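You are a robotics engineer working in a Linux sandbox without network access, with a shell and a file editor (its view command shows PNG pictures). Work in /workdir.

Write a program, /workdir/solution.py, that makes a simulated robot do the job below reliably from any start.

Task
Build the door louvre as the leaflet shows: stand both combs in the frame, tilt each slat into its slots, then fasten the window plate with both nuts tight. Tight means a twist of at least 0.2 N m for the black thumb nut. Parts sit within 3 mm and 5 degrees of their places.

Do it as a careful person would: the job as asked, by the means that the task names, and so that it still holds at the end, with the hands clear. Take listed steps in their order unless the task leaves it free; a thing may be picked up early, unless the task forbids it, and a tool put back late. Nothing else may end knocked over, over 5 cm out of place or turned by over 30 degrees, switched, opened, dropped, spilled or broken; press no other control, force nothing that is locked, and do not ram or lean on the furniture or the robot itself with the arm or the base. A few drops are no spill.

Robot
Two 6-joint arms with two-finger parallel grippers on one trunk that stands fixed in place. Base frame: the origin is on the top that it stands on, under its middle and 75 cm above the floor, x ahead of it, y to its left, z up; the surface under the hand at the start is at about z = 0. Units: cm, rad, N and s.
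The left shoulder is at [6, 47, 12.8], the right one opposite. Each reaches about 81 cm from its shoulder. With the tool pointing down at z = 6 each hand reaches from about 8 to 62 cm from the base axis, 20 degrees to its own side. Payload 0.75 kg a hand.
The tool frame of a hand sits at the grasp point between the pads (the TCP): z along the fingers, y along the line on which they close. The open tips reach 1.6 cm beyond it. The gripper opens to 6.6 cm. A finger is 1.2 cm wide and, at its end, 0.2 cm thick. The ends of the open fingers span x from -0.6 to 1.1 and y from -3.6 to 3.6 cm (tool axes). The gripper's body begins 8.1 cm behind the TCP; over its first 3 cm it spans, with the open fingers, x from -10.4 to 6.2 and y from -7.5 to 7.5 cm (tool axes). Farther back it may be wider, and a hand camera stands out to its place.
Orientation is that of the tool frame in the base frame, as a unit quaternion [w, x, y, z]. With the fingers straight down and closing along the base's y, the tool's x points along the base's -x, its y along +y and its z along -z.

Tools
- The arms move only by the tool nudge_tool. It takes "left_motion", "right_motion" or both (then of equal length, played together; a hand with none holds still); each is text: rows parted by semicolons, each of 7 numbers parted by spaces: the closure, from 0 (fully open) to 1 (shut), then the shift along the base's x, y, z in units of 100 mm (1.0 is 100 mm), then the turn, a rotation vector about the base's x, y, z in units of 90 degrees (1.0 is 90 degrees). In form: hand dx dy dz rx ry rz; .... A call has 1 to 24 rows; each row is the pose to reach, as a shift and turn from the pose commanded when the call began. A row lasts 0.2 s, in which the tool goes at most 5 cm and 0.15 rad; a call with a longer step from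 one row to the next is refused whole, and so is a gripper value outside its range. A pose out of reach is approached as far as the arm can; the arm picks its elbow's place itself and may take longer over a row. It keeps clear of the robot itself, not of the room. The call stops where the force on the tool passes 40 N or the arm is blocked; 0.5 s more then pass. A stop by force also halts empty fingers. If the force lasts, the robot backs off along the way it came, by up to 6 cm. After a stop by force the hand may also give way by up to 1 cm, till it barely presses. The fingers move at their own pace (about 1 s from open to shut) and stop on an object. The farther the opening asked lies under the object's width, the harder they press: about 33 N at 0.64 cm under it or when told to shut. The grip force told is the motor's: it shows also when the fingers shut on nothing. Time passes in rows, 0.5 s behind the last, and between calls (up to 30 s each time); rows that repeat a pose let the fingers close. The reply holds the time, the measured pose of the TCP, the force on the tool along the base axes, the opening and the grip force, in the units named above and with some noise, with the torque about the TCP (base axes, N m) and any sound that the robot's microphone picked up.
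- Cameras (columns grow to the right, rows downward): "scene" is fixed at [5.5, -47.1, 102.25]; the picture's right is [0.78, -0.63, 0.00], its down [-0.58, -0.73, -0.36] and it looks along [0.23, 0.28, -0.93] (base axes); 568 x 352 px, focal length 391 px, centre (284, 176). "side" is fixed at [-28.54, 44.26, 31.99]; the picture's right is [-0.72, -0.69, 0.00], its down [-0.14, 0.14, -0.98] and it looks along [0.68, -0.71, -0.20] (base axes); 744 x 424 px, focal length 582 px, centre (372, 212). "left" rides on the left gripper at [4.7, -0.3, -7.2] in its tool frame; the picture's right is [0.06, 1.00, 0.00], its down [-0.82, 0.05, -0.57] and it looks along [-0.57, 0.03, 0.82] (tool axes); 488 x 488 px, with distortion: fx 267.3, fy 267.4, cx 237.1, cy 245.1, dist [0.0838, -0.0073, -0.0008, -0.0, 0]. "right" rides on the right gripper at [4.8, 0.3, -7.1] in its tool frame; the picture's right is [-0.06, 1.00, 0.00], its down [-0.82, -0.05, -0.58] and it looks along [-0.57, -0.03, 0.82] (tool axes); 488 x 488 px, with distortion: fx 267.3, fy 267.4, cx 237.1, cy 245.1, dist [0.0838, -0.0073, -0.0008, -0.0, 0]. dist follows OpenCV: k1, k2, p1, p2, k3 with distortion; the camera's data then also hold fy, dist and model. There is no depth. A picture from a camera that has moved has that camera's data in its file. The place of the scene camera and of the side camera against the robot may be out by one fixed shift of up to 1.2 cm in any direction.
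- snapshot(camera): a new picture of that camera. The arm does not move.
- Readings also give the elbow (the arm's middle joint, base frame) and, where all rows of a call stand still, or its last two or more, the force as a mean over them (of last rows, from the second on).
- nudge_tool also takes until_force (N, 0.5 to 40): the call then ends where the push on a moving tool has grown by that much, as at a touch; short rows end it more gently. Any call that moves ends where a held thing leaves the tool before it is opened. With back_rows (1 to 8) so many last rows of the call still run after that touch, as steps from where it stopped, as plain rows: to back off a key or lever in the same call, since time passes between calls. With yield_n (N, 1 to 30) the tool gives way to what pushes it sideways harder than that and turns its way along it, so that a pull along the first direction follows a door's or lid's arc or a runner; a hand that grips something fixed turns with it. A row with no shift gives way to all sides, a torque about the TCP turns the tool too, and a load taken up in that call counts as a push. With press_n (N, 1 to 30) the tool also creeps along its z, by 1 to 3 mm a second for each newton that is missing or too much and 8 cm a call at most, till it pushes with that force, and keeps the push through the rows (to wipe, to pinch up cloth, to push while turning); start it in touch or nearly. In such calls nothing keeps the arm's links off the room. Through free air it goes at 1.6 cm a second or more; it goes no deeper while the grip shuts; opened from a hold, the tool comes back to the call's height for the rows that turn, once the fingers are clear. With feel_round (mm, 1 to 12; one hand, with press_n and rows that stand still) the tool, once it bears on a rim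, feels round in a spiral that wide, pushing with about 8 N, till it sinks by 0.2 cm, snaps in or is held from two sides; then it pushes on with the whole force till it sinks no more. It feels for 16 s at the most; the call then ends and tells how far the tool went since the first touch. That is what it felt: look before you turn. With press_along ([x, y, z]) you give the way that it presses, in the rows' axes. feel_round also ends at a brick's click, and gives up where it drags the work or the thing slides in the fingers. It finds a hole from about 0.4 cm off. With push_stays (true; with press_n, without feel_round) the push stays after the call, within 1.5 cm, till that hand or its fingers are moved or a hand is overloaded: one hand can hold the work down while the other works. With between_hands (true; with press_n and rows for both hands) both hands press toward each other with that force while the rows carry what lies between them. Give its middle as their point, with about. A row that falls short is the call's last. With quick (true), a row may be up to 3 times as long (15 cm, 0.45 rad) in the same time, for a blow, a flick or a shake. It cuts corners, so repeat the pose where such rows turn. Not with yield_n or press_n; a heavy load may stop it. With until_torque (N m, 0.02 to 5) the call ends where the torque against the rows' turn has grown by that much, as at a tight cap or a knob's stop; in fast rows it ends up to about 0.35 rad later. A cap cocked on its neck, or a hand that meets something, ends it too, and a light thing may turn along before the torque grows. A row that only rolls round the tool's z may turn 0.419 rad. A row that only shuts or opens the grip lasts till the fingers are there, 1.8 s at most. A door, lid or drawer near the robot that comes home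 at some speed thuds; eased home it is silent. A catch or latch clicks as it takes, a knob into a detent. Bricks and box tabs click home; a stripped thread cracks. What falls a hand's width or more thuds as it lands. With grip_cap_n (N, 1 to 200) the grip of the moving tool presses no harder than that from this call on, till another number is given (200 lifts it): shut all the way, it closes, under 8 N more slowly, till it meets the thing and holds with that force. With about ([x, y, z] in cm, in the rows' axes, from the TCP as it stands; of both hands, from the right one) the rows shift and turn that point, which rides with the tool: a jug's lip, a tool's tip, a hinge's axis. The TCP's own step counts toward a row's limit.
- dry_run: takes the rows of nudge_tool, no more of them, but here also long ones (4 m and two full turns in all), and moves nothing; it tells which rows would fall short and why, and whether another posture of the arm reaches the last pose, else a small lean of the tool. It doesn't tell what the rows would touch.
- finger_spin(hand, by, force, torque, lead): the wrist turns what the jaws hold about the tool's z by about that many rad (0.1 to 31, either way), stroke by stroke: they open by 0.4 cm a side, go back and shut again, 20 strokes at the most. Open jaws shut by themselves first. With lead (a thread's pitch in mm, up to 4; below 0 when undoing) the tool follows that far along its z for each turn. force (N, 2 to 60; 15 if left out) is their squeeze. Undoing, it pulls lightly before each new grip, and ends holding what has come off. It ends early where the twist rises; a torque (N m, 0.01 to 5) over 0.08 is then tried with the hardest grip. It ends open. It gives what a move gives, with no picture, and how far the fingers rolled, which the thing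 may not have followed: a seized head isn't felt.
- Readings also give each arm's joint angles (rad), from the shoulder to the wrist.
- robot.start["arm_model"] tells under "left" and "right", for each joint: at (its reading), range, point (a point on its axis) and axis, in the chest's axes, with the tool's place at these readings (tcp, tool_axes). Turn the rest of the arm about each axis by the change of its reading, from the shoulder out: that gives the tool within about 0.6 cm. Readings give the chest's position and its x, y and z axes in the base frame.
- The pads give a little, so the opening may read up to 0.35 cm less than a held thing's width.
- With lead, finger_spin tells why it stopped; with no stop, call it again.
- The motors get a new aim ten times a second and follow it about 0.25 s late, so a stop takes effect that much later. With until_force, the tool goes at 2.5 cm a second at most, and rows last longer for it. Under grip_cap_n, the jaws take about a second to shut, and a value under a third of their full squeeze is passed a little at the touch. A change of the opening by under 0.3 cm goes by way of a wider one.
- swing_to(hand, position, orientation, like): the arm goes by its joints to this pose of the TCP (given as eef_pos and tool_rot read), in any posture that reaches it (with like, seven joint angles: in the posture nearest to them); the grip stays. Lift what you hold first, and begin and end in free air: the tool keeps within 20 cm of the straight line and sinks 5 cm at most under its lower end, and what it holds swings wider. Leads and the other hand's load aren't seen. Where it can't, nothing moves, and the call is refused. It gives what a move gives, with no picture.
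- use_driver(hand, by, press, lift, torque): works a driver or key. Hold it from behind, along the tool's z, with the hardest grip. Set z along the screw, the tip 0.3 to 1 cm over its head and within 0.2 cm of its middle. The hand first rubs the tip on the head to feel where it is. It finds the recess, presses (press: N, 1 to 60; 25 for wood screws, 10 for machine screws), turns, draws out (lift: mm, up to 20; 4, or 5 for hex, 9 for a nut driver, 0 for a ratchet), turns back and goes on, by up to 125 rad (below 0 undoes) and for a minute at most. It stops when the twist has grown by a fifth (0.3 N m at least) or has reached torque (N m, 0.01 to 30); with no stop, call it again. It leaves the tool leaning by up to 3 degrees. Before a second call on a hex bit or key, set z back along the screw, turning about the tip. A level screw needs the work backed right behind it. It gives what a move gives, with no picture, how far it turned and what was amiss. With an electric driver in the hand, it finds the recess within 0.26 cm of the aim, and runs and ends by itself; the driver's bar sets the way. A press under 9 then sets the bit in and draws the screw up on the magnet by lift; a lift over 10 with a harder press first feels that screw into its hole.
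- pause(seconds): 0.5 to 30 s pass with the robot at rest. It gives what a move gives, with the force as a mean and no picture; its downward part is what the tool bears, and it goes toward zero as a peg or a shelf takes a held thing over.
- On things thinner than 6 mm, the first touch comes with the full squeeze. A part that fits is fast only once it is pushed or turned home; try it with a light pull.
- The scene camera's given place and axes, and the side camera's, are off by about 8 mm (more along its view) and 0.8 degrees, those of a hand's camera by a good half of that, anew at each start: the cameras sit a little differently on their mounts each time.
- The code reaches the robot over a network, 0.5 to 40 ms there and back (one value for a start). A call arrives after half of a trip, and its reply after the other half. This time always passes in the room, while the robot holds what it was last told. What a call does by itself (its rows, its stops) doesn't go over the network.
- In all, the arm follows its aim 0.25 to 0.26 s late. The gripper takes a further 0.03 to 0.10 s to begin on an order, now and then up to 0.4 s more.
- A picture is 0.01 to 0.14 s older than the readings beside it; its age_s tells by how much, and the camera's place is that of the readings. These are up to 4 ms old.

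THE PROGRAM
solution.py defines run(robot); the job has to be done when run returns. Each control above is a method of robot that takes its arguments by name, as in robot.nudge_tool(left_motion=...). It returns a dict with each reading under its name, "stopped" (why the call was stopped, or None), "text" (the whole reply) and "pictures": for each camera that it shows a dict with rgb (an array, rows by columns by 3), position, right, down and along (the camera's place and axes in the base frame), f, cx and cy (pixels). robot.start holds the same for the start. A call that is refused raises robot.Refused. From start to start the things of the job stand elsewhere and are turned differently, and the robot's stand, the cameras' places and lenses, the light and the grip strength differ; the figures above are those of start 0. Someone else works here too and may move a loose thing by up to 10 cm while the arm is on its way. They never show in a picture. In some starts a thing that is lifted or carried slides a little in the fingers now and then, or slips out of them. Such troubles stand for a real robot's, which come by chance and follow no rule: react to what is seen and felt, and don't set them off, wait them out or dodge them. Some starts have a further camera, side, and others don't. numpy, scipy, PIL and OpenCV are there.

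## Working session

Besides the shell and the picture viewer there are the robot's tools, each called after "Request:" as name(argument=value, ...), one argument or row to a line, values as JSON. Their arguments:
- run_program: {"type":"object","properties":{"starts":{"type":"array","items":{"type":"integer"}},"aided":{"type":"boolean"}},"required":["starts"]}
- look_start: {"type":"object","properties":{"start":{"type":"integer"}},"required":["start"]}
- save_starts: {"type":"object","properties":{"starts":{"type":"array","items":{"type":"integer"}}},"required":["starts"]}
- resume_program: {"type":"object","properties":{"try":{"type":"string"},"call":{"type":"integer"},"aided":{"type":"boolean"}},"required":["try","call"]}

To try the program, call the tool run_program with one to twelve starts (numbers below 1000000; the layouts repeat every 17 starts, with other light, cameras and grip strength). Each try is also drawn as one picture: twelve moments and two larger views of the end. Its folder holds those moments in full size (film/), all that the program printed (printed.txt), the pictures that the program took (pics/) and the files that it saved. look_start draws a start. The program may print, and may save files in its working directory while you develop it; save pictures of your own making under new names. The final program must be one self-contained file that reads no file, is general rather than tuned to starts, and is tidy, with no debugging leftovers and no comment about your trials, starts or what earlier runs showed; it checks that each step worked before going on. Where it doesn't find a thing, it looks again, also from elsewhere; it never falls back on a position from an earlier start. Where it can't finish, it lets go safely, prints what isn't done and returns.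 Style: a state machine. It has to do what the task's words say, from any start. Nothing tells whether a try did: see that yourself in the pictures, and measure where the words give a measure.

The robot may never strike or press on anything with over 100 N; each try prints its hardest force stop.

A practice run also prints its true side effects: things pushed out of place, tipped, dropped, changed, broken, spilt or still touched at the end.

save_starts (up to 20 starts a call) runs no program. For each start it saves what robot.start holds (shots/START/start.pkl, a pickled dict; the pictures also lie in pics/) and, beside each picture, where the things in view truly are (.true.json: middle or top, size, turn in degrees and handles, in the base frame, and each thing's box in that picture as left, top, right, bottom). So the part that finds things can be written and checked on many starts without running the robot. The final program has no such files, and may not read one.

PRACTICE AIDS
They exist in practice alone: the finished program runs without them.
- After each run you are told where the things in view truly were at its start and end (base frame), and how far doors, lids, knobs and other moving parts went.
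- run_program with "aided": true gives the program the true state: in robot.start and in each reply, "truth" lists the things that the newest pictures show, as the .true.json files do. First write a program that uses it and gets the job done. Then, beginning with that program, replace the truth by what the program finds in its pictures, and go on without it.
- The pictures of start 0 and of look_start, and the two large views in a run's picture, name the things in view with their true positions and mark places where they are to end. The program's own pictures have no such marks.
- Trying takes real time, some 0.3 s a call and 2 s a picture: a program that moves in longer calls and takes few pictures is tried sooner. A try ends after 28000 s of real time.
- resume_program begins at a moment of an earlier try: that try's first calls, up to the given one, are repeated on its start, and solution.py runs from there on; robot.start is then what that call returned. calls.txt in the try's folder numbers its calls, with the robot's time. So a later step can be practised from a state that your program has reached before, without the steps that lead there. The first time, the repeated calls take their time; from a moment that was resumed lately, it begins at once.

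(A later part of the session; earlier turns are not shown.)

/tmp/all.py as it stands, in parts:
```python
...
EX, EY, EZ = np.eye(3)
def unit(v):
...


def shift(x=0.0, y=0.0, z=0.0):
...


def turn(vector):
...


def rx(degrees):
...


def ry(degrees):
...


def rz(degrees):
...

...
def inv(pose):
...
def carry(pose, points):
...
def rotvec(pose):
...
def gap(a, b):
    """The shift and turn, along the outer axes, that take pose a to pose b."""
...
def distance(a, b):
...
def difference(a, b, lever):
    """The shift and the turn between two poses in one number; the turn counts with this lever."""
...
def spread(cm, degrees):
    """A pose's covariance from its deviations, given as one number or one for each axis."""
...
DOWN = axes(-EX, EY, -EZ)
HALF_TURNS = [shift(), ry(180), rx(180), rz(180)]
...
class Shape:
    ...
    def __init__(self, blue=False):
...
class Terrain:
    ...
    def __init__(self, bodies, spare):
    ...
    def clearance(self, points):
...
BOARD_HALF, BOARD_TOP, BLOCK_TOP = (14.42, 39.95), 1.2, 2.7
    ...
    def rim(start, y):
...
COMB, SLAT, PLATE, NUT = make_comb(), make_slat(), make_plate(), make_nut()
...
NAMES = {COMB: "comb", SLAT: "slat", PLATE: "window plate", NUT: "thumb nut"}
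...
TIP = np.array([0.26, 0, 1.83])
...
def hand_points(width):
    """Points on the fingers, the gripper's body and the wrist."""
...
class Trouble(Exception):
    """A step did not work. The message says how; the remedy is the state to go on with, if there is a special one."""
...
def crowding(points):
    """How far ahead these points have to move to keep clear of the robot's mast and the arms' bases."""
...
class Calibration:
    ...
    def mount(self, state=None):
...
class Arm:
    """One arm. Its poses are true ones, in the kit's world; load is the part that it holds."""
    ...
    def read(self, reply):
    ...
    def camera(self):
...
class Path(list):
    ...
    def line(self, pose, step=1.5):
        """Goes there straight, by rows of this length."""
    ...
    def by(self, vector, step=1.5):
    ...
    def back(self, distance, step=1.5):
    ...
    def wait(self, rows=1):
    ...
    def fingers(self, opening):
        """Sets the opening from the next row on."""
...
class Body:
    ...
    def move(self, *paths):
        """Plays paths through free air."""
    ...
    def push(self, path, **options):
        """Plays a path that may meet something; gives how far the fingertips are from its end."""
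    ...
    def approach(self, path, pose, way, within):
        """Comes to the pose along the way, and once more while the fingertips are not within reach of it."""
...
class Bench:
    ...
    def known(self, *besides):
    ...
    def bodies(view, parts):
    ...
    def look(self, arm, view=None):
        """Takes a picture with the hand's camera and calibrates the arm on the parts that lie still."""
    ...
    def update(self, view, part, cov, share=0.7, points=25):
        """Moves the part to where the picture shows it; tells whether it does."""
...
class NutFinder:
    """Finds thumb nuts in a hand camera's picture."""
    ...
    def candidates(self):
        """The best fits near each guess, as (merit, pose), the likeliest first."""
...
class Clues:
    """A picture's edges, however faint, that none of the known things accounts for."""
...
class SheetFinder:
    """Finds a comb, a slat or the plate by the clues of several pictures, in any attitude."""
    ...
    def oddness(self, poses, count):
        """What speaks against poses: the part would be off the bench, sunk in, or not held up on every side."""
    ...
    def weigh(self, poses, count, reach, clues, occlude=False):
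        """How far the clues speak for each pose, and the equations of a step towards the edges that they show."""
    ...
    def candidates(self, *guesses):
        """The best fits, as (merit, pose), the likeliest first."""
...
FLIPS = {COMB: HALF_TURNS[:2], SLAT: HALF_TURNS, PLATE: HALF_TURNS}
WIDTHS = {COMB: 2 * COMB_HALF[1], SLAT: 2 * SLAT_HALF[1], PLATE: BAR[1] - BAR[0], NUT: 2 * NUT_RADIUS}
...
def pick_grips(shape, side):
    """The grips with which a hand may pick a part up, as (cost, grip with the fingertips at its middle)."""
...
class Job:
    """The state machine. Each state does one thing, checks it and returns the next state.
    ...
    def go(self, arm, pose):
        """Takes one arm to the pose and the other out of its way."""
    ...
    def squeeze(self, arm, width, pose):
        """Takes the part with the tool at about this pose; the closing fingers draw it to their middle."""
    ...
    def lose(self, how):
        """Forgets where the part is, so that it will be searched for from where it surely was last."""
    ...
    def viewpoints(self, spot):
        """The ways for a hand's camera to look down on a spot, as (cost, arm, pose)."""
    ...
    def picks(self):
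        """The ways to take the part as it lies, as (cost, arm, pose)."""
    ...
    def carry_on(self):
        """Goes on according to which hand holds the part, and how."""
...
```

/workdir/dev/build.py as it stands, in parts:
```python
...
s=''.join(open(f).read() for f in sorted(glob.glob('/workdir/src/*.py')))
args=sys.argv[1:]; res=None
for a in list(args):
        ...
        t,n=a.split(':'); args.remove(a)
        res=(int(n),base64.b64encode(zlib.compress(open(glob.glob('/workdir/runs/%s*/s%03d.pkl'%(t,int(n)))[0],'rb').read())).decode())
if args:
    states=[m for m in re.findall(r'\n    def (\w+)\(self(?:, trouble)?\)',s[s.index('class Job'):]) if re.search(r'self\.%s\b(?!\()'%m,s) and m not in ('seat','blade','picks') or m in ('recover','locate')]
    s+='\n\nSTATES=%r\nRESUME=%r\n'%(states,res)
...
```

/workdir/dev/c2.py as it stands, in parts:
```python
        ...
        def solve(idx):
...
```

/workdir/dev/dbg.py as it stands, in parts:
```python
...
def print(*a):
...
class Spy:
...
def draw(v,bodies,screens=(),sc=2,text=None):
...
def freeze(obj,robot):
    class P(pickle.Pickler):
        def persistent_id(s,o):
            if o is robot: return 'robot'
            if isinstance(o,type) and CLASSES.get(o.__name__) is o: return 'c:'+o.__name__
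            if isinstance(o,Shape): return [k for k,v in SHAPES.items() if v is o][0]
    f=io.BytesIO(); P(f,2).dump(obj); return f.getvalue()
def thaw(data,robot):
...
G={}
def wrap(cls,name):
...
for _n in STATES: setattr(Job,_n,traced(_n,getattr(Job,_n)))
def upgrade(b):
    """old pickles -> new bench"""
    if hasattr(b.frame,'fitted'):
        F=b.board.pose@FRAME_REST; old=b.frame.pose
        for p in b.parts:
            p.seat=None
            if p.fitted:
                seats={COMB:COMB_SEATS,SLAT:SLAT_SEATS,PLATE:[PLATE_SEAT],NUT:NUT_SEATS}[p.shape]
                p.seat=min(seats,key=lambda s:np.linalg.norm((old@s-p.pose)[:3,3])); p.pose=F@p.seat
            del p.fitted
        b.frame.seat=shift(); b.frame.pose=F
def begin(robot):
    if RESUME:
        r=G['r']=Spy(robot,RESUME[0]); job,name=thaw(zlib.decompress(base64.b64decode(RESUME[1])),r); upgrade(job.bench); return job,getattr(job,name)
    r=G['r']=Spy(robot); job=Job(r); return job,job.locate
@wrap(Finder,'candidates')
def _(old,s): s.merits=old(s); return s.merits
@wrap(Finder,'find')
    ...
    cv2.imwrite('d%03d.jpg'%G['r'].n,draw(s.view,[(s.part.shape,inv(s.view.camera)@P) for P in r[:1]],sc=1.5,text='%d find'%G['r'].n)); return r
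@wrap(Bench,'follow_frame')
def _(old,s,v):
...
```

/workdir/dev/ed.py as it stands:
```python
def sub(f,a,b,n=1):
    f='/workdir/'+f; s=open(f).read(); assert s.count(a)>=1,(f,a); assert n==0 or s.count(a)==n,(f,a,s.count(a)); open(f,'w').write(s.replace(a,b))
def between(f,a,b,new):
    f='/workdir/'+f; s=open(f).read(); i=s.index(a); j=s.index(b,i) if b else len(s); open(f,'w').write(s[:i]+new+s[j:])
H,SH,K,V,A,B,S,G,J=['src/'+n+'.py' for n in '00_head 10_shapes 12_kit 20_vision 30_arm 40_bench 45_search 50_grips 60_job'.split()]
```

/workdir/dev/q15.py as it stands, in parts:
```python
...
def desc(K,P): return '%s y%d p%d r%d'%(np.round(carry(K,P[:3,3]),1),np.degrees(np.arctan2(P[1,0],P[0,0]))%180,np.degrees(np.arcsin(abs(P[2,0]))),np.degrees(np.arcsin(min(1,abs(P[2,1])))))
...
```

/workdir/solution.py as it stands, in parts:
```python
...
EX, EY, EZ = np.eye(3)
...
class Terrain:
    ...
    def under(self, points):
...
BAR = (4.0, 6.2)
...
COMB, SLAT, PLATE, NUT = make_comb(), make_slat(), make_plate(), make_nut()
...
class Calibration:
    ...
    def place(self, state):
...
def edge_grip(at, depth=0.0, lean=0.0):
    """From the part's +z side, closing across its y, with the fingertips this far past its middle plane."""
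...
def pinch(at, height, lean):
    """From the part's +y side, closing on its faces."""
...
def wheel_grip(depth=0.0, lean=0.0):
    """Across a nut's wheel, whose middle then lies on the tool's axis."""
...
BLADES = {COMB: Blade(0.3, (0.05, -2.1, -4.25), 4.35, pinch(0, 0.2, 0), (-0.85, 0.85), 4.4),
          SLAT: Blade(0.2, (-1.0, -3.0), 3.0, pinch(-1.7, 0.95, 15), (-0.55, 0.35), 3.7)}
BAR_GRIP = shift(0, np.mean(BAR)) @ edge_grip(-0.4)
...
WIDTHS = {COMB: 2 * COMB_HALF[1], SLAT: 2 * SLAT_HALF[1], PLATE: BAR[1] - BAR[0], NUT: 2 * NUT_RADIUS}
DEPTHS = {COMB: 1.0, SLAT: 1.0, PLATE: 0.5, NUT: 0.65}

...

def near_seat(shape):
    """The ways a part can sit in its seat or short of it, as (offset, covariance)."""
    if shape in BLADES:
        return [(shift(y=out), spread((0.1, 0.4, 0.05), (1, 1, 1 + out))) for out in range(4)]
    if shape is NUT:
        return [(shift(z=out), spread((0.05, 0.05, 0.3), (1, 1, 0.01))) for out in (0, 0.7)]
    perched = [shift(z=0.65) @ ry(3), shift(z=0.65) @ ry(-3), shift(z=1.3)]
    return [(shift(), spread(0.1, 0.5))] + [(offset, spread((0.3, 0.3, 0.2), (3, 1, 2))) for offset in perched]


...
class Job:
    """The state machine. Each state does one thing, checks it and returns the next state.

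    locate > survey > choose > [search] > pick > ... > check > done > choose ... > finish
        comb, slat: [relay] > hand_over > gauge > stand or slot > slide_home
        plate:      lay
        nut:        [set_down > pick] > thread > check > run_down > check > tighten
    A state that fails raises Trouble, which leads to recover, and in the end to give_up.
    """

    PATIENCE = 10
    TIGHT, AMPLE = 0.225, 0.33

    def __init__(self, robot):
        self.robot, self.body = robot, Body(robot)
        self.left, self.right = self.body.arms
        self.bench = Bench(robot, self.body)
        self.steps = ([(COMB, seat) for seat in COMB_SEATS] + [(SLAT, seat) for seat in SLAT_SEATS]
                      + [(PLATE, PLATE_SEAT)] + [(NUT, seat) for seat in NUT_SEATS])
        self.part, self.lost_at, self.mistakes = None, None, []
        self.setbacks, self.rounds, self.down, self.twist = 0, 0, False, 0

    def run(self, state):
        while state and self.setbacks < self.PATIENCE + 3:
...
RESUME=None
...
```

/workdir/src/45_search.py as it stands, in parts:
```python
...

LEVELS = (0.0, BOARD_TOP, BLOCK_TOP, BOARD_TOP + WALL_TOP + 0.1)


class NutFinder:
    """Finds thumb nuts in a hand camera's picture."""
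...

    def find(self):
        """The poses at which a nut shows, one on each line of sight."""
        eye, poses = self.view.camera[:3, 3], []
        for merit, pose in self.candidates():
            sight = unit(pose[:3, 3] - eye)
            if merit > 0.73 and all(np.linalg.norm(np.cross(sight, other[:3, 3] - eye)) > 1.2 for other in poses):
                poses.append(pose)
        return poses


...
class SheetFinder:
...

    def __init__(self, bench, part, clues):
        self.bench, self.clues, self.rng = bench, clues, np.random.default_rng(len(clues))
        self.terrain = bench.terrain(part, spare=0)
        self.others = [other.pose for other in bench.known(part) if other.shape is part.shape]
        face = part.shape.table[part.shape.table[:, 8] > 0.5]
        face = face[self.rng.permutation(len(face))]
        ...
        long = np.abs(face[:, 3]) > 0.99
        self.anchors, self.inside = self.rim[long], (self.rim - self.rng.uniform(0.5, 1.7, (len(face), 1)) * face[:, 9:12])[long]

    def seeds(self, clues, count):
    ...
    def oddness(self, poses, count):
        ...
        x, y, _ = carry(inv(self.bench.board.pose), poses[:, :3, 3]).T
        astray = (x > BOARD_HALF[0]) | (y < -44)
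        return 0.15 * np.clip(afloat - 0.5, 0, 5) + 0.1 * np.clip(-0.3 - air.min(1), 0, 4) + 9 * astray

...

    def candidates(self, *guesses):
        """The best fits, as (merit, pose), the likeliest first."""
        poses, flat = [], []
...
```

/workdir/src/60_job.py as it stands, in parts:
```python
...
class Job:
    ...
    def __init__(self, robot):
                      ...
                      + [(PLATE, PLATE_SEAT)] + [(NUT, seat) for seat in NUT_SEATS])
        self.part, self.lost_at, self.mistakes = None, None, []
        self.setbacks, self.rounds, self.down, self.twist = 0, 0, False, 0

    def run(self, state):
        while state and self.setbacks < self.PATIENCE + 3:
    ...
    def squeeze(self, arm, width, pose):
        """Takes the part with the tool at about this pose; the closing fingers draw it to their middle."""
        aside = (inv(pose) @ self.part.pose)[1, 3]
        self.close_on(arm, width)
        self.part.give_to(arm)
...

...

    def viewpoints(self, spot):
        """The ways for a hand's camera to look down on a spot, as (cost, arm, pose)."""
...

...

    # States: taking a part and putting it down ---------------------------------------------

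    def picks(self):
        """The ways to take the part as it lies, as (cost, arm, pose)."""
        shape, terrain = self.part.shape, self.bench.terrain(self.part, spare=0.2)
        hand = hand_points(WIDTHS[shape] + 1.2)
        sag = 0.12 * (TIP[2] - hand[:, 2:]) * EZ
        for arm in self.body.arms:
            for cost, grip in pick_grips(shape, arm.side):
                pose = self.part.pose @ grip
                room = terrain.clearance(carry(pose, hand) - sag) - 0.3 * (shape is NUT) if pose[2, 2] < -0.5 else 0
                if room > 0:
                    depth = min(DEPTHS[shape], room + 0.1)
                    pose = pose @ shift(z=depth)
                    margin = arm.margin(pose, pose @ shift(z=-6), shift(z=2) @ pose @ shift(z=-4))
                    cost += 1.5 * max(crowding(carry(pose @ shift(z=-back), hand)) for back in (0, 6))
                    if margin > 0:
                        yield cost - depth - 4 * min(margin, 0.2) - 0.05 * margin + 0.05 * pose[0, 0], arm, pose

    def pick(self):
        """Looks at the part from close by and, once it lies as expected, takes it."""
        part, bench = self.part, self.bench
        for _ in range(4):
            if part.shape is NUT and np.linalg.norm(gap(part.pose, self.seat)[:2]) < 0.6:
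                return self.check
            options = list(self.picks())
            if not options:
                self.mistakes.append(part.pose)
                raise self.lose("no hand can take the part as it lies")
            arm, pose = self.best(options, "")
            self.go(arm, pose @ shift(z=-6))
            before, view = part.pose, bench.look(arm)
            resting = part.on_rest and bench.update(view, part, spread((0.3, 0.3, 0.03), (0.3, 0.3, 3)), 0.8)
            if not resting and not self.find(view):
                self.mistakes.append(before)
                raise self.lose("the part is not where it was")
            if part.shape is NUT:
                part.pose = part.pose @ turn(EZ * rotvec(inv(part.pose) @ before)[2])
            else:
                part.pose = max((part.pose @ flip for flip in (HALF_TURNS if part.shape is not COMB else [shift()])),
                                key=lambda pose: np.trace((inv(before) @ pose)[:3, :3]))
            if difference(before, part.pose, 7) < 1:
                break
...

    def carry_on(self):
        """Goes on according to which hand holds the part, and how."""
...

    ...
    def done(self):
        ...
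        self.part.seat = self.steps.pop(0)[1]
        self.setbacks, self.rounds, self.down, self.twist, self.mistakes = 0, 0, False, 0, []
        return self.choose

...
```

```bash
cd /workdir/dev; cat > /tmp/e.py <<'EOF'
from ed import *
# --- finders share one interface
sub(S,'''    def find(self):
        """The poses at which a nut shows, one on each line of sight."""
        eye, poses = self.view.camera[:3, 3], []
        for merit, pose in self.candidates():
            sight = unit(pose[:3, 3] - eye)
            if merit > 0.73 and all(np.linalg.norm(np.cross(sight, other[:3, 3] - eye)) > 1.2 for other in poses):
                poses.append(pose)
        return poses
''','''    def find(self):
        """Where a nut shows, as (merit, pose), once on each line of sight."""
        eye, found = self.view.camera[:3, 3], []
        for merit, pose in self.candidates():
            sight = unit(pose[:3, 3] - eye)
            if merit > 0.73 and all(np.linalg.norm(np.cross(sight, other[:3, 3] - eye)) > 1.2 for _, other in found):
                found.append((merit, pose))
        return found
''')
sub(S,'''    def __init__(self, bench, part, clues):
        self.bench, self.clues, self.rng = bench, clues, np.random.default_rng(len(clues))
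        self.terrain = bench.terrain(part, spare=0)
        self.others = [other.pose for other in bench.known(part) if other.shape is part.shape]
''','''    def __init__(self, bench, part, clues, barred):
        self.bench, self.part, self.clues, self.rng = bench, part, clues, np.random.default_rng(len(clues))
        self.terrain = bench.terrain(part, spare=0)
        twins = [other.pose for other in bench.known(part) if other.shape is part.shape]
        self.barred = np.reshape([pose[:3, 3] for pose in twins + barred], (-1, 3))
''')
sub(S,'''        self.anchors, self.inside = self.rim[long], (self.rim - self.rng.uniform(0.5, 1.7, (len(face), 1)) * face[:, 9:12])[long]
''','''        self.anchors = self.rim[long]
        self.inside = self.anchors - self.rng.uniform(0.5, 1.7, (long.sum(), 1)) * face[long, 9:12]
''')
sub(S,'''        astray = (x > BOARD_HALF[0]) | (y < -44)
''','''        astray = (x > BOARD_HALF[0]) | (y < -44) | (cdist(poses[:, :3, 3], self.barred) < 1).any(1)
''')
between(S,'''    def candidates(self, *guesses):''',None,'''    def likeliest(self):
        """The best fit, as (merit, pose)."""
        poses = [] if self.part.pose is None else [self.part.pose]
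        flat = [abs(pose[2, 2]) > 0.9999 for pose in poses]
        for clue in self.clues[-2:]:
            seeds, lying = self.seeds(clue, 120000)
            best = np.argsort(-self.weigh(seeds, 30, 5, [clue])[0])[:1500]
            poses, flat = poses + list(seeds[best]), flat + list(lying[best])
        poses, flat = np.array(poses), np.array(flat)
        for keep, count, reach in ((3000, 40, 7), (1500, 40, 5), (800, 60, 4), (400, 60, 3), (200, 90, 3),
                                   (100, 130, 2), (100, 200, 2), (60, 200, 2)):
            support, normal_eq, pull = self.weigh(poses, count, reach, self.clues, keep < 100)
            merit = support * np.where(flat, 1.08, 1) - self.oddness(poses, count)
            best = np.argsort(-merit)[:keep]
            poses, flat, merit = poses[best], flat[best], merit[best]
            stiff = np.array([0.1, 0.1, 0.1, 1, 1, 1]) + 1e7 * flat[:, None] * (0, 0, 1, 1, 1, 0)
            step = np.linalg.solve(normal_eq[best] + stiff[:, None] * np.eye(6), pull[best, :, None])[..., 0]
            poses[:, :3, :3] = Rotation.from_rotvec(step[:, 3:]).as_matrix() @ poses[:, :3, :3]
            poses[:, :3, 3] += step[:, :3]
        return merit[0], poses[0]

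    def find(self):
        """Where the part may be, as (merit, pose); older clues are dropped if the newest speak against them."""
        merit, pose = self.likeliest()
        if len(self.clues) > 1 and self.weigh(pose[None], 200, 2, self.clues[-1:], True)[0] < -0.05:
            del self.clues[:-1]
            merit, pose = self.likeliest()
        return [(merit, pose)] if merit > HUNCH else []
''')
sub(S,'''WALL_TOP + 0.1)

''','''WALL_TOP + 0.1)
HUNCH, LIKELY, SURE = 0.13, 0.24, 0.5

''')

# --- job
sub(J,'''        self.part, self.lost_at, self.mistakes = None, None, []
''','''        self.part, self.lost_at, self.mistakes, self.clues = None, None, [], []
''')
sub(J,'''        aside = (inv(pose) @ self.part.pose)[1, 3]
''','''        aside, self.clues = (inv(pose) @ self.part.pose)[1, 3], []
''')
between(J,'''    def viewpoints(self, spot):''','''    # States: taking a part''','''    def viewpoints(self, spot, eyes):
        """The ways for a hand's camera to look down on a spot from elsewhere than these eyes, as (cost, arm, pose)."""
        terrain, hand, turned = self.bench.terrain(), hand_points(Arm.OPEN), 15 * ((self.setbacks + 1) % 3 - 1)
        for arm, yaw, lean, tilt in itertools.product(self.body.arms, (0, -35, 35), range(-45, 16, 15), (0, -25, 25)):
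            pose = shift(*spot[:2], 2) @ rz(yaw + turned) @ rx(tilt) @ ry(lean) @ DOWN @ shift(z=-13 if eyes else -16)
            cloud, margin = carry(pose, hand), arm.margin(pose)
            if margin > 0.05 and terrain.clearance(cloud) > 2 and not crowding(cloud):
                apart = min([12] + [distance(eye, pose @ arm.calibration.mount()) for eye in eyes])
                cost = (arm is self.left) + abs(yaw) / 50 + abs(lean) / 40 + abs(tilt) / 40
                yield cost - 4 * min(margin, 0.3) - 0.2 * apart, arm, pose

    def sightings(self, view):
        """Where the part may be, as (merit, pose), but for places that have twice proved wrong."""
        part, bench = self.part, self.bench
        barred = [a for a in self.mistakes if sum(distance(a, b) < 1.5 for b in self.mistakes) > 1]
        if part.shape is NUT:
            return [(merit, pose) for merit, pose in NutFinder(bench, view, part).find()
                    if all(distance(pose, other) > 1.5 for other in barred)]
        self.clues = self.clues[-4:] + [Clues(view, bench.bodies(view, bench.known(part)), part.shape.blue)]
        return SheetFinder(bench, part, self.clues, barred).find()

    def find(self, view):
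        """Moves the part to where it shows, best where it was, and tells how clearly; notes the other nut too."""
        part, found = self.part, self.sightings(view)
        near = [(merit, pose) for merit, pose in found if part.pose is not None and distance(pose, part.pose) < 2.5]
        clear = any(merit > LIKELY for merit, _ in near)
        if not clear and part.pose is not None and self.bench.update(view, part, spread(0.25, 3), 0.77):
            near = [(SURE, part.pose)]
        if not near + found:
            return 0
        (merit, part.pose), part.on_rest = (near + found)[0], False
        for other in self.bench.parts:
            if other.shape is part.shape is NUT and other.pose is None:
                other.pose = next((pose for _, pose in found if distance(pose, part.pose) > 2.2), None)
        return merit

    def look_round(self, spot):
        """Looks at a spot, and at a hunch from further sides; tells whether the part has shown."""
        eyes, self.clues = [], []
        for need in (SURE, SURE, SURE, LIKELY):
            options = list(self.viewpoints(spot, eyes))
            if not options:
                break
            arm, pose = self.best(options, "")
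            self.go(arm, pose)
            merit = self.find(self.bench.look(arm))
            if merit >= need:
                return True
            if not merit:
                break
            spot, eyes = self.part.pose[:3, 3], eyes + [arm.camera]
        if self.part.pose is not None:
            self.mistakes.append(self.part.pose)
            self.lose("")
        return False

    def search(self):
        """Looks for the part where it was last, then farther and farther from there."""
        spots = carry(self.bench.board.pose, list(itertools.product((-19, -4, 11), range(-44, 45, 22), (0,))))
        for spot in [self.lost_at, *sorted(spots, key=lambda spot: np.linalg.norm(spot - self.lost_at))]:
            if self.look_round(spot):
                return self.pick
        self.mistakes, self.setbacks = [], self.setbacks + 1
        raise Trouble("the %s is nowhere to be seen" % NAMES[self.part.shape])

''')
between(J,'''    def picks(self):''','''    def carry_on(self):''','''    def picks(self):
        """The ways to take the part as it lies, as (cost, arm, pose, width); the fingertips may press on the ground."""
        shape, terrain = self.part.shape, self.bench.terrain(self.part, spare=0.2)
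        for arm in self.body.arms:
            for cost, grip, width, (least_room, shallowest, deepest) in pick_grips(shape, arm.side):
                pose = self.part.pose @ grip
                if pose[2, 2] > -0.5:
                    continue
                hand = hand_points(width + 1.2)
                room = terrain.clearance(carry(pose, hand) - 0.12 * (TIP[2] - hand[:, 2:]) * EZ)
                if room > least_room:
                    depth = room + 0.1 - max(least_room, 0)
                    pose = pose @ shift(z=np.clip(depth, shallowest, deepest))
                    margin = arm.margin(pose, pose @ shift(z=-6), shift(z=2) @ pose @ shift(z=-4))
                    cost += 1.5 * max(crowding(carry(pose @ shift(z=-back), hand)) for back in (0, 6))
                    cost += 4 * max(-room, 0) - min(depth, deepest) - 4 * min(margin, 0.2) - 0.05 * margin
                    if margin > 0:
                        yield cost + 0.05 * pose[0, 0], arm, pose, width

    def pick(self):
        """Looks at the part from close by and, once it lies as expected, takes it."""
        part, bench = self.part, self.bench
        for _ in range(4):
            if part.shape is NUT and np.linalg.norm(gap(part.pose, self.seat)[:2]) < 0.6:
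                return self.check
            options = list(self.picks())
            if not options:
                self.mistakes.append(part.pose)
                raise self.lose("no hand can take the part as it lies")
            arm, pose, width = self.best(options, "")
            self.go(arm, pose @ shift(z=-6))
            before, view = part.pose, bench.look(arm)
            resting = part.on_rest and bench.update(view, part, spread((0.3, 0.3, 0.03), (0.3, 0.3, 3)), 0.8)
            if not resting and self.find(view) < LIKELY:
                self.mistakes.append(before)
                part.pose = before
                raise self.lose("the part is not where it was")
            if part.shape is NUT:
                part.pose = part.pose @ turn(EZ * rotvec(inv(part.pose) @ before)[2])
            else:
                part.pose = max((part.pose @ flip for flip in FLIPS[part.shape]),
                                key=lambda pose: np.trace((inv(before) @ pose)[:3, :3]))
            if difference(before, part.pose, 7) < 1:
                break
        pose, pinching = part.pose @ inv(before) @ pose, width < WIDTHS[part.shape]
        path = arm.path().fingers(width + 1.3).wait(3 * pinching).line(pose @ shift(z=-2.5))
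        if part.shape is NUT:
            self.body.approach(path, pose, pose[:3, 2], 0.15)
        else:
            self.body.push(path.line(pose, 1.0))
        self.squeeze(arm, width, pose)
        self.body.move(arm.path().by(2 * (-pose[:3, 2] if pinching else EZ), 1.0).back(4, 2.0))
        return self.carry_on

''')
sub(J,'''self.twist, self.mistakes = 0, 0, False, 0, []
        return self.choose''','''self.twist = 0, 0, False, 0
        self.mistakes, self.clues = [], []
        return self.choose''')
EOF
python3 /tmp/e.py; cd ..; grep -n "HALF_TURNS if" src/*.py; cat dev/q15.py
```

```text
src/60_job.py:228:                part.pose = max((part.pose @ flip for flip in (HALF_TURNS if part.shape is not COMB else [shift()])),
from s1 import *
import re
def episodes(run):
    """lists of looks (with finds) between disturbances"""
    L=open((glob.glob('/workdir/runs/%s/log.txt'%run)+['/workdir/runs/%s/printed.txt'%run])[0]).read().split('\n'); out=[]; cur=[]; look=state=None
    for l in L:
        m=re.match(r'== (\w+) call (\d+)',l)
        if m and m[1] in('pick','search'): state=int(m[2])
        if re.match(r'\s*\d+\s+[\d.]+ (push|grip)',l) and cur: out.append(cur); cur=[]
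        m=re.match(r'\s*(\d+)\s+look\s+(\w)',l)
        if m: look='v%03d%s'%(int(m[1]),m[2])
        if ' find  ' in l: cur.append((look,state))
    return out+[cur]*bool(cur)
def load_eps(runs,most=4):
    for run in runs:
        V=dict(views(run))
        for ep in episodes(run):
            job,_=thaw('/workdir/runs/%s/s%03d.pkl'%(run,ep[0][1])); i=job.bench.parts.index(job.part)
            if job.part.shape is NUT: continue
            bv=[V[n]() for n,_ in ep[:most]]; b=bv[0][0]
            yield run,[n for n,_ in ep[:most]],b,b.parts[i],[v for _,v in bv]
def desc(K,P): return '%s y%d p%d r%d'%(np.round(carry(K,P[:3,3]),1),np.degrees(np.arctan2(P[1,0],P[0,0]))%180,np.degrees(np.arcsin(abs(P[2,0]))),np.degrees(np.arcsin(min(1,abs(P[2,1])))))
if __name__=='__main__':
  ims=[]
  for run,names,b,p,vs in load_eps(sys.argv[2:],3):
    K=shift(36.2,-24.5)@inv(b.board.pose); t=time.time(); C=[Clues(v,b.bodies(v,b.known(p)),p.shape.blue) for v in vs]; s='%s %s %s'%(run[-2:],names[0],NAMES[p.shape][:4]); G=[]
    for k in range(1,len(C)+1):
        t=time.time(); r=SheetFinder(b,p,C[:k]).candidates(*G); G=[P for _,P in r[:1]]
        o=[(m,P) for m,P in r if distance(P,r[0][1])>3.5][:1]
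        s+=' | %.2f(%s) %s'%(r[0][0],'%.2f %s'%(o[0][0],desc(K,o[0][1])) if o and o[0][0]>.15 else '',desc(K,r[0][1])) if r else ' | none'
    print(s,'%.0fs'%(time.time()-t),flush=True)
    if r:
        v=max(vs,key=lambda v:v.shows(carry(inv(v.camera)@r[0][1],p.shape.table[:,:3])).mean())
        ims.append(cv2.resize(draw(v,[(p.shape,inv(v.camera)@r[0][1])],sc=1.5,text=run[-2:]+names[0]),(400,400),interpolation=cv2.INTER_AREA))
  mont(ims,'/workdir/v/%s.png'%sys.argv[1],5)Traceback (most recent call last):
  File "/tmp/e.py", line 1, in <module>
    from ed import *
ModuleNotFoundError: No module named 'ed'
```

```bash
cd /workdir/dev; python3 - <<'EOF'
s=open('/tmp/e.py').read()
s=s.replace("""part.pose = max((part.pose @ flip for flip in FLIPS[part.shape]),
                                key=lambda pose: np.trace((inv(before) @ pose)[:3, :3]))""","""part.pose = max((part.pose @ flip for flip in HALF_TURNS),
                                key=lambda pose: np.trace((inv(before) @ pose)[:3, :3]))""")
s=s.replace("""rotvec(inv(part.pose) @ before)[2])
            else:""","""rotvec(inv(part.pose) @ before)[2])
            elif part.shape is not COMB:""")
open('/tmp/e.py','w').write(s)
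EOF
PYTHONPATH=. python3 /tmp/e.py; cat s1.py; cat q13.py
```

```text
from lib import *
import json,io
SHAPES=dict(COMB=COMB,SLAT=SLAT,PLATE=PLATE,NUT=NUT,FRAME=FRAME,BOARD=BOARD)
def thaw(f):
    class U(pickle.Unpickler):
        def persistent_load(s,k): return None if k=='robot' else globals()[k[2:]] if k[:2]=='c:' else SHAPES[k]
    return U(open(f,'rb')).load()
def views(run):
    """(bench, view) for each saved look"""
    pics={s:[] for s in 'lr'}
    for f in sorted(glob.glob('/workdir/runs/%s/pics/*_left.json'%run)+glob.glob('/workdir/runs/%s/pics/*_right.json'%run)):
        pics['l' if 'left' in f[-10:] else 'r'].append((f,json.load(open(f))))
    for f in sorted(glob.glob('/workdir/runs/%s/v*.pkl'%run)):
        def get(f=f):
            d=thaw(f); b=d['bench']; arm=b.body.left if f[-5]=='l' else b.body.right
            want=(arm.told@arm.calibration.nominal_mount)
            g,j=min(pics[f[-5]],key=lambda p:np.linalg.norm(np.array(p[1]['position'])-want[:3,3])+10*np.linalg.norm(np.array(p[1]['along'])-want[:3,2])+10*np.linalg.norm(np.array(p[1]['right'])-want[:3,0]))
            j=dict(j,rgb=cv2.imread(g[:-4]+'png')[:,:,::-1]); v=View(j); v.camera=d['camera']
            for h in b.body.arms: block_fingers(v,inv(h.pose)@v.camera,h.width)
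            return b,v
        yield os.path.basename(f)[:-4],get
if __name__=='__main__':
  ims=[]
  for run,names in (('008_start3',('v001r','v005r','v008r','v011r','v013r','v007l')),):
    for name,get in views(run):
        if name not in names: continue
        b,v=get(); K=shift(36.2,-24.5)@inv(b.board.pose); B=[]
        for i in (2,3,5,7,14):
            p=b.parts[i]; old=p.pose; p.pose=None; t=time.time(); F=Finder(b,v,p); r=F.find()
            seen=old is not None and v.shows(carry(inv(v.camera)@old,p.shape.table[:,:3])).mean()
            print(name,i,'%.1fs'%(time.time()-t),'inview %.2f'%seen,['%.2f/%.2f %s %d'%(m,sh,np.round(carry(K,P[:3,3]),1),np.degrees(np.arccos(min(1,P[2,2])))) for m,P,sh in r[:3]], None if old is None else np.round(carry(K,old[:3,3]),1)); p.pose=old
            if r: B.append((p.shape,inv(v.camera)@r[0][1]))
        ims.append(draw(v,B,sc=1,text=name))
  mont(ims,'/workdir/v/a.png',3)
# q13 run:view ... -> pictures with the slat drawn at the given pose (x,y,z,yaw in true frame), optional
from s1 import *
ims=[]
for a in sys.argv[1:]:
    run,names=a.split(':'); V=dict(views(run))
    for n in names.split(','):
        k=[k for k in V if k[1:4]=='%03d'%int(n)][0]; b,v=V[k]()
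        ims.append(cv2.resize(draw(v,[],sc=2,text=run[-2:]+k),(500,500),interpolation=cv2.INTER_AREA))
mont(ims,'/workdir/v/a.png',4)
```

```bash
cd /workdir/dev; cat > /tmp/e.py <<'EOF'
from ed import *
between(G,'''DEPTHS = {''','''def near_seat''','''SOLID = {COMB: -EY, SLAT: 0 * EY, PLATE: np.mean(BAR) * EY, NUT: 0 * EY}


def pick_grips(shape, side):
    """The grips with which a hand may pick a part up, as (cost, grip, width, limits).

    The limits are the least room that the hand needs over the ground, and the least and the most
    depth that the fingertips go on from the grip.
    """
    width, leans = WIDTHS[shape], (0, 12, -12, 24, -24)
    if shape is NUT:
        return [(abs(lean) / 15 + 3 * (side == "left"), rz(yaw) @ wheel_grip(0, lean), width, (0.3, 0, 0.65))
                for yaw in range(0, 360, 15) for lean in range(-180, 180, 10)]
    if shape is PLATE:
        return [(0, flip @ BAR_GRIP, width, (-0.5, 0.5, 0.5)) for flip in FLIPS[shape] if side == "right"]
    blade = BLADES[shape]
    if side == "left":
        return [(abs(lean) / 60, flip @ rx(180) @ edge_grip(blade.hold, 0, lean), width, (-0.5, 0.5, 1.0))
                for flip in FLIPS[shape] for lean in leans]
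    grips = []
    for flip, (rank, at), lean in itertools.product(FLIPS[shape], enumerate(blade.picks), leans):
        cost = 0.5 + abs(lean) / 60 + 0.1 * rank
        grips += [(cost, flip @ edge_grip(at, 0, lean), width, (-0.5, 0.5, 1.0)),
                  (cost + abs(lean) / 30, flip @ pinch(at, width / 2 - 0.6, lean), blade.thickness, (0, 0, 0.4))]
    return grips


''')
sub(J,'''            options = list(self.picks())
            if not options:
                self.mistakes.append(part.pose)
                raise self.lose("no hand can take the part as it lies")
''','''            options = list(self.picks())
            if not options or self.fumbles > 1:
                raise Trouble("no hand can take the part as it lies", self.drag)
''')
sub(J,'''        self.squeeze(arm, width, pose)
        self.body.move(arm.path().by(2 * (-pose''','''        self.fumbles += 1
        self.squeeze(arm, width, pose)
        self.fumbles = 0
        self.body.move(arm.path().by(2 * (-pose''')
sub(J,'''    def carry_on(self):''','''    def drags(self):
        """The ways for shut fingers to draw the part to free, level ground, as (cost, arm, first pose, last pose)."""
        part, bench, hand = self.part, self.bench, hand_points(0)
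        terrain, roomy = bench.terrain(part, spare=0.2), bench.terrain(part, spare=1.0)
        points, touch = carry(part.pose, part.shape.table[:, :3]), carry(part.pose, SOLID[part.shape])
        for heading, length in itertools.product(range(0, 360, 20), (3, 5, 7)):
            step = length * rz(heading)[:3, 0]
            barrier = -terrain.clearance(points + np.linspace(0, step, 8)[1:, None]).min()
            cost = np.ptp(roomy.under(points + step)) + 2 * max(barrier, 0.2) + 0.05 * length
            cost += 0.02 * np.linalg.norm(touch + step - bench.board.pose[:3, 3])
            step[2] = min(terrain.under(touch + step) + 0.1 - touch[2], 0)
            for arm, yaw in itertools.product(self.body.arms, (0, -60, 60)):
                poses = [shift(*point) @ rz(yaw) @ DOWN @ shift(*-TIP) for point in (touch, touch + step)]
                clouds, margin = np.array([carry(pose, hand) for pose in poses]), arm.margin(*poses)
                if margin > 0.05 and terrain.clearance(clouds).min() > -0.5 and not crowding(clouds).any():
                    yield cost - min(margin, 0.3) + abs(yaw) / 600, arm, *poses

    def drag(self):
        """Draws a part that cannot be taken as it lies to a better place."""
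        part, self.fumbles, options = self.part, 0, list(self.drags())
        self.mistakes.append(part.pose)
        if options:
            arm, first, last = self.best(options, "")
            self.go(arm, shift(z=5) @ first)
            self.body.grip(arm, 0)
            self.body.push(arm.path().line(shift(z=-0.6) @ first, 0.7).line(shift(z=-0.6) @ last, 0.5))
            self.body.push(arm.path().by(5 * EZ))
            self.lost_at = last[:3, 3]
        self.lose("")
        return self.search

    def carry_on(self):''')
sub(J,'''        self.setbacks, self.rounds, self.down, self.twist = 0, 0, False, 0

    def run''','''        self.setbacks, self.fumbles, self.rounds, self.down, self.twist = 0, 0, 0, False, 0

    def run''')
sub(J,'''    locate > survey > choose > [search] > pick > ...''','''    locate > survey > choose > [search > [drag]] > pick > ...''')
sub(J,'''        comb, slat: [relay] > hand_over''','''        comb, slat: [show] > [relay] > hand_over''')

# debug harness
between('dev/dbg.py','''@wrap(Finder,'candidates')''','''@wrap(Bench,'follow_frame')''','''def desc(K,P): return '%s y%d p%d r%d'%(np.round(carry(K,P[:3,3]),1),np.degrees(np.arctan2(P[1,0],P[0,0]))%180,np.degrees(np.arcsin(min(1,abs(P[2,0])))),np.degrees(np.arcsin(min(1,abs(P[2,1])))))
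def truth_near(s,P):
    K=shift(36.2,-24.5)@inv(s.bench.board.pose); c=carry(K,P[:3,3])
    T=[t for t in G['r'].truth or [] if NAMES[s.part.shape].split()[-1] in t['name'] and ('comb' in t['name'])==(s.part.shape is COMB)]
    t=min(T,key=lambda t:np.linalg.norm(t['centre']-c),default=None)
    return t and '%s %s y%s t%s'%(t['name'],t['centre'],t['yaw'],t['tilt'])
@wrap(Job,'sightings')
def _(old,s,v):
    q=G.get('quiet'); G['quiet']=1; t=time.time(); r=old(s,v); G['quiet']=q; K=shift(36.2,-24.5)@inv(s.bench.board.pose)
    print('           find   ',len(s.clues),'%.0fs'%(time.time()-t),['%.2f %s'%(m,desc(K,P)) for m,P in r[:3]],'TRUE',truth_near(s,r[0][1]) if r else '')
    cv2.imwrite('d%03d.jpg'%G['r'].n,draw(v,[(s.part.shape,inv(v.camera)@P) for _,P in r[:1]],sc=1.5,text='%d find'%G['r'].n)); return r
@wrap(Job,'squeeze')
def _(old,s,arm,width,pose):
    K=shift(36.2,-24.5)@inv(s.bench.board.pose)
    if G['state']=='pick': print('           grasp  ',arm.side,width,desc(K,s.part.pose),'tip',carry(K@pose,TIP),'z',pose[:3,2])
    old(s,arm,width,pose)
''')
sub('dev/dbg.py','''            if o is robot: return 'robot'
''','''            if o is robot: return 'robot'
            if isinstance(o,Clues): return 'robot'
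''')
sub('dev/dbg.py','''upgrade(job.bench); return''','''job.clues=[]; job.fumbles=getattr(job,'fumbles',0); return''')
between('dev/dbg.py','def upgrade(b):','def begin(robot):','')
sub('dev/build.py',"""('seat','blade','picks')""","""('seat','blade','picks','drags')""")
EOF
PYTHONPATH=. python3 /tmp/e.py; python3 build.py dbg.py inj.py; grep -n "^STATES" ../solution.py; cd ..; awk 'length>120' src/*.py; cat dev/lib.py | head -30; python3 --version; for r in 71 74 75 76 77; do echo $r; grep -n "INJECT\|Setback" runs/022_start$r/log.txt | tail -16 | cut -c1-120 | head -8; done
```

```text
2358 lines
2205:STATES=['locate', 'survey', 'choose', 'search', 'pick', 'drag', 'carry_on', 'set_down', 'relay', 'hand_over', 'show', 'gauge', 'stand', 'slot', 'slide_home', 'repinch', 'lay', 'thread', 'run_down', 'tighten', 'check', 'done', 'recover', 'give_up', 'finish']
import glob,pickle,time,sys,os
open('/tmp/all.py','w').write(''.join(open(_f).read() for _f in sorted(glob.glob('/workdir/src/*.py')))); exec(compile(open('/tmp/all.py').read(),'/tmp/all.py','exec'))
np.set_printoptions(linewidth=200,suppress=True,precision=2)
from mont import mont
def load(f):
    d=pickle.load(open(f,'rb')); return View(d['pictures'][d['cam']])
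def draw(v,bodies,screens=(),sc=2,flip=True,text=None,im=None):
    if im is None:
        im=cv2.resize(np.clip(v.rgb[:,:,::-1],0,255).astype(np.uint8),None,fx=sc,fy=sc,interpolation=cv2.INTER_CUBIC)
        cs,_=cv2.findContours(cv2.resize(v.blocked,None,fx=sc,fy=sc,interpolation=cv2.INTER_NEAREST),cv2.RETR_LIST,cv2.CHAIN_APPROX_NONE)
        cv2.drawContours(im,cs,-1,(200,0,200),1)
    rows=v.outline(bodies,screens) if bodies else []
    if len(rows):
        px,n,_=v.linearise(rows,np.eye(4)); off=v.edge_offsets(px,n,2)
        for p,o,r in zip(px,off,rows):
            c=(0,255,0) if abs(o)<.5+r[6] else (0,0,255)
            cv2.circle(im,tuple(np.round(((p+.5)*sc-.5)*8).astype(int)),8,c,-1,cv2.LINE_AA,3)
    if flip: im=np.ascontiguousarray(im[::-1,::-1])
    if text: cv2.putText(im,text,(5,18),0,.55,(0,255,255),1)
    return im
Python 3.13.15
71
164:INJECT slat right pick at [34.1 -6.8  9.1] w 0.0
167:Setback in relay: a move was stopped
366:INJECT slat left pick at [22.9 -8.8 10.8] w 0.0
369:Setback in hand_over: a move was stopped
440:INJECT slat left pick at [21.8 -3.9  8.6] w 0.0
443:Setback in hand_over: a move was stopped
459:Setback in pick: the fingers did not close on the part
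469:Setback in pick: no hand can take the part as it lies
74
97:INJECT comb right pick at [ 31.2 -21.4  12.7] w 0.0
100:Setback in relay: a move was stopped
334:INJECT slat right hand_over at [ 28.8 -11.4  13.4] w 0.0
337:Setback in slot: a move was stopped
379:Setback in pick: no hand can take the part as it lies
395:Setback in pick: no hand can take the part as it lies
411:Setback in pick: no hand can take the part as it lies
478:Setback in search: the slat is nowhere to be seen
75
129:INJECT comb right hand_over at [ 37.6 -24.4  12.1] w 0.0
132:Setback in stand: a move was stopped
201:Setback in search: the comb is nowhere to be seen
268:Setback in search: the comb is nowhere to be seen
335:Setback in search: the comb is nowhere to be seen
402:Setback in search: the comb is nowhere to be seen
469:Setback in search: the comb is nowhere to be seen
76
99:INJECT comb right pick at [ 36.2 -59.    9. ] w 0.0
102:Setback in relay: a move was stopped
191:INJECT slat right pick at [ 25.5 -11.1  15.1] w 0.0
194:Setback in relay: a move was stopped
206:Setback in pick: no hand can take the part as it lies
219:Setback in pick: the part is not where it was
227:Setback in pick: no hand can take the part as it lies
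279:Setback in pick: no hand can take the part as it lies
77
30:INJECT comb right pick at [ 14.8 -13.5  14.4] w 0.0
33:Setback in relay: a move was stopped
122:INJECT comb right pick at [ 32.3 -28.   11.6] w 0.0
125:Setback in relay: a move was stopped
227:INJECT slat right pick at [23.9 -7.7 16.3] w 0.0
230:Setback in relay: a move was stopped
260:Setback in pick: a move was stopped
359:INJECT slat right hand_over at [ 30.5 -10.8  13.5] w 0.0
```

```bash
cd /workdir/dev; cat > /tmp/e.py <<'EOF'
from ed import *
sub('dev/build.py',"res=None","res=[]")
sub('dev/build.py',"""        res=(int(n),base64.b64encode(zlib.compress(open(glob.glob('/workdir/runs/%s*/s%03d.pkl'%(t,int(n)))[0],'rb').read())).decode())""",
"""        res.append((int(n),base64.b64encode(zlib.compress(open(glob.glob('/workdir/runs/%s*/s%03d.pkl'%(t,int(n)))[0],'rb').read())).decode()))""")
between('dev/dbg.py','''    if RESUME:''','''    r=G['r']=Spy(robot); job=Job(r)''','''    if RESUME:
        r=G['r']=Spy(robot); o=[(n,*thaw(zlib.decompress(base64.b64decode(d)),r)) for n,d in RESUME]
        r.n,job,name=min(o,key=lambda o:sum(np.linalg.norm(a.told[:3,3]-robot.start[a.side+'_eef_pos']) for a in o[1].body.arms))
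        job.clues=[]; job.fumbles=getattr(job,'fumbles',0); job.steps=job.steps[:1]; return job,getattr(job,name)
''')
EOF
PYTHONPATH=. python3 /tmp/e.py; cd ..; for r in 71 74 75 76 77; do echo $r; grep -A6 "INJECT" runs/022_start$r/log.txt | grep "^==" | tail -2; done; grep -n "== " runs/022_start76/log.txt | sed -n 24,50p | cut -c1-40
```

```text
71
== recover call 188 t 294 real 641 steps left 9
== recover call 226 t 360 real 794 steps left 8
74
== recover call 53 t 82 real 202 steps left 13
== recover call 172 t 281 real 660 steps left 10
75
== recover call 70 t 106 real 249 steps left 13
76
== recover call 55 t 79 real 172 steps left 13
== recover call 102 t 164 real 356 steps left 12
77
== recover call 122 t 237 real 519 steps left 12
== recover call 190 t 369 real 829 steps left 11
151:== stand call 83 t 131 real 284 step
163:== slide_home call 89 t 142 real 313
167:== check call 92 t 148 real 325 step
177:== done call 94 t 151 real 331 steps
178:== choose call 94 t 151 real 331 ste
179:== pick call 94 t 151 real 331 steps
187:== carry_on call 99 t 158 real 345 s
188:== relay call 99 t 158 real 345 step
195:== recover call 102 t 164 real 356 s
200:== search call 106 t 168 real 360 st
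205:== pick call 110 t 173 real 374 step
207:== recover call 110 t 173 real 374 s
208:== search call 110 t 173 real 374 st
213:== pick call 112 t 180 real 388 step
220:== recover call 114 t 189 real 404 s
221:== search call 114 t 189 real 404 st
226:== pick call 116 t 197 real 422 step
228:== recover call 116 t 197 real 422 s
229:== search call 116 t 197 real 422 st
278:== pick call 140 t 277 real 625 step
280:== recover call 140 t 277 real 625 s
281:== search call 140 t 277 real 625 st
298:== pick call 148 t 307 real 697 step
300:== recover call 148 t 307 real 697 s
301:== search call 148 t 307 real 697 st
310:== pick call 152 t 320 real 727 step
317:== recover call 154 t 326 real 743 s
```

```bash
cd /workdir/dev; python3 build.py dbg.py 022_start71:226 022_start74:172 022_start75:70 022_start76:102 022_start77:190; ls ../runs/022_start76 | head -3
```

```text
2333 lines
calls.txt
d015.jpg
d021.jpg
```

Request:
resume_program(
  try="022_start76",
  call=102,
  aided=true,
)

```text
start 76: the program ran to its end; ended at 226 s after 34 calls; force stops 0; side effects: none; picture: runs/023_start76/film.png
truly, at the start (base frame, cm): comb plate middle [25.0, -24.5, 2.9], turned -90.0 degrees; comb plate middle [36.2, -59.0, 2.9], turned 0.0 degrees; louvre slat middle [43.6, -6.5, 2.8], turned -90.0 degrees; louvre slat middle [29.8, -6.5, 2.8], turned -90.0 degrees; louvre slat middle [43.6, -0.3, 2.8], turned -90.0 degrees; louvre slat middle [29.8, -0.3, 2.8], turned -90.0 degrees; louvre slat middle [43.6, 5.9, 2.8], turned -90.0 degrees; louvre slat middle [29.8, 5.9, 2.8], turned -90.0 degrees; louvre slat middle [43.6, 12.1, 2.8], turned -90.0 degrees; louvre slat middle [29.8, 12.1, 2.8], turned -90.0 degrees; louvre slat middle [31.2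, -24.5, 2.8], turned 0.0 degrees; small window plate middle [36.2, -47.3, 2.8], turned 0.0 degrees; black thumb nut middle [20.2, 3.4, 1.3], turned -95.0 degrees; black thumb nut middle [17.9, -14.8, 0.8], turned -140.0 degrees; louvre frame middle [42.4, -24.5, 4.3], turned -90.0 degrees; green kitting board middle [36.2, -24.5, 1.4], turned -90.0 degrees
truly, at the end (base frame, cm): comb plate middle [47.1, -24.6, 3.8], turned -90.0 degrees; comb plate middle [37.7, -24.5, 3.8], turned -90.0 degrees; louvre slat middle [42.5, -16.3, 4.4], turned -90.0 degrees; louvre slat middle [29.5, -6.5, 2.8], turned -91.0 degrees; louvre slat middle [43.6, -0.3, 2.8], turned -90.0 degrees; louvre slat middle [29.6, -0.3, 2.8], turned -91.0 degrees; louvre slat middle [43.6, 5.9, 2.8], turned -90.0 degrees; louvre slat middle [29.8, 5.9, 2.8], turned -90.0 degrees; louvre slat middle [43.6, 12.1, 2.8], turned -90.0 degrees; louvre slat middle [29.8, 12.1, 2.8], turned -90.0 degrees; louvre slat middle [31.2, -24.5, 2.8], turned 0.0 degrees; small window plate middle [36.2, -47.3, 2.8], turned 0.0 degrees; black thumb nut middle [20.1, 4.6, 1.3], turned -96.0 degrees; black thumb nut middle [17.9, -14.8, 0.8], turned -140.0 degrees; green kitting board middle [36.2, -24.5, 1.4], turned -90.0 degrees; louvre frame middle [42.4, -24.5, 4.3], turned -90.0 degrees
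The louvre is built and both nuts are tight.
END 136 225.8 89.35979843139648
```

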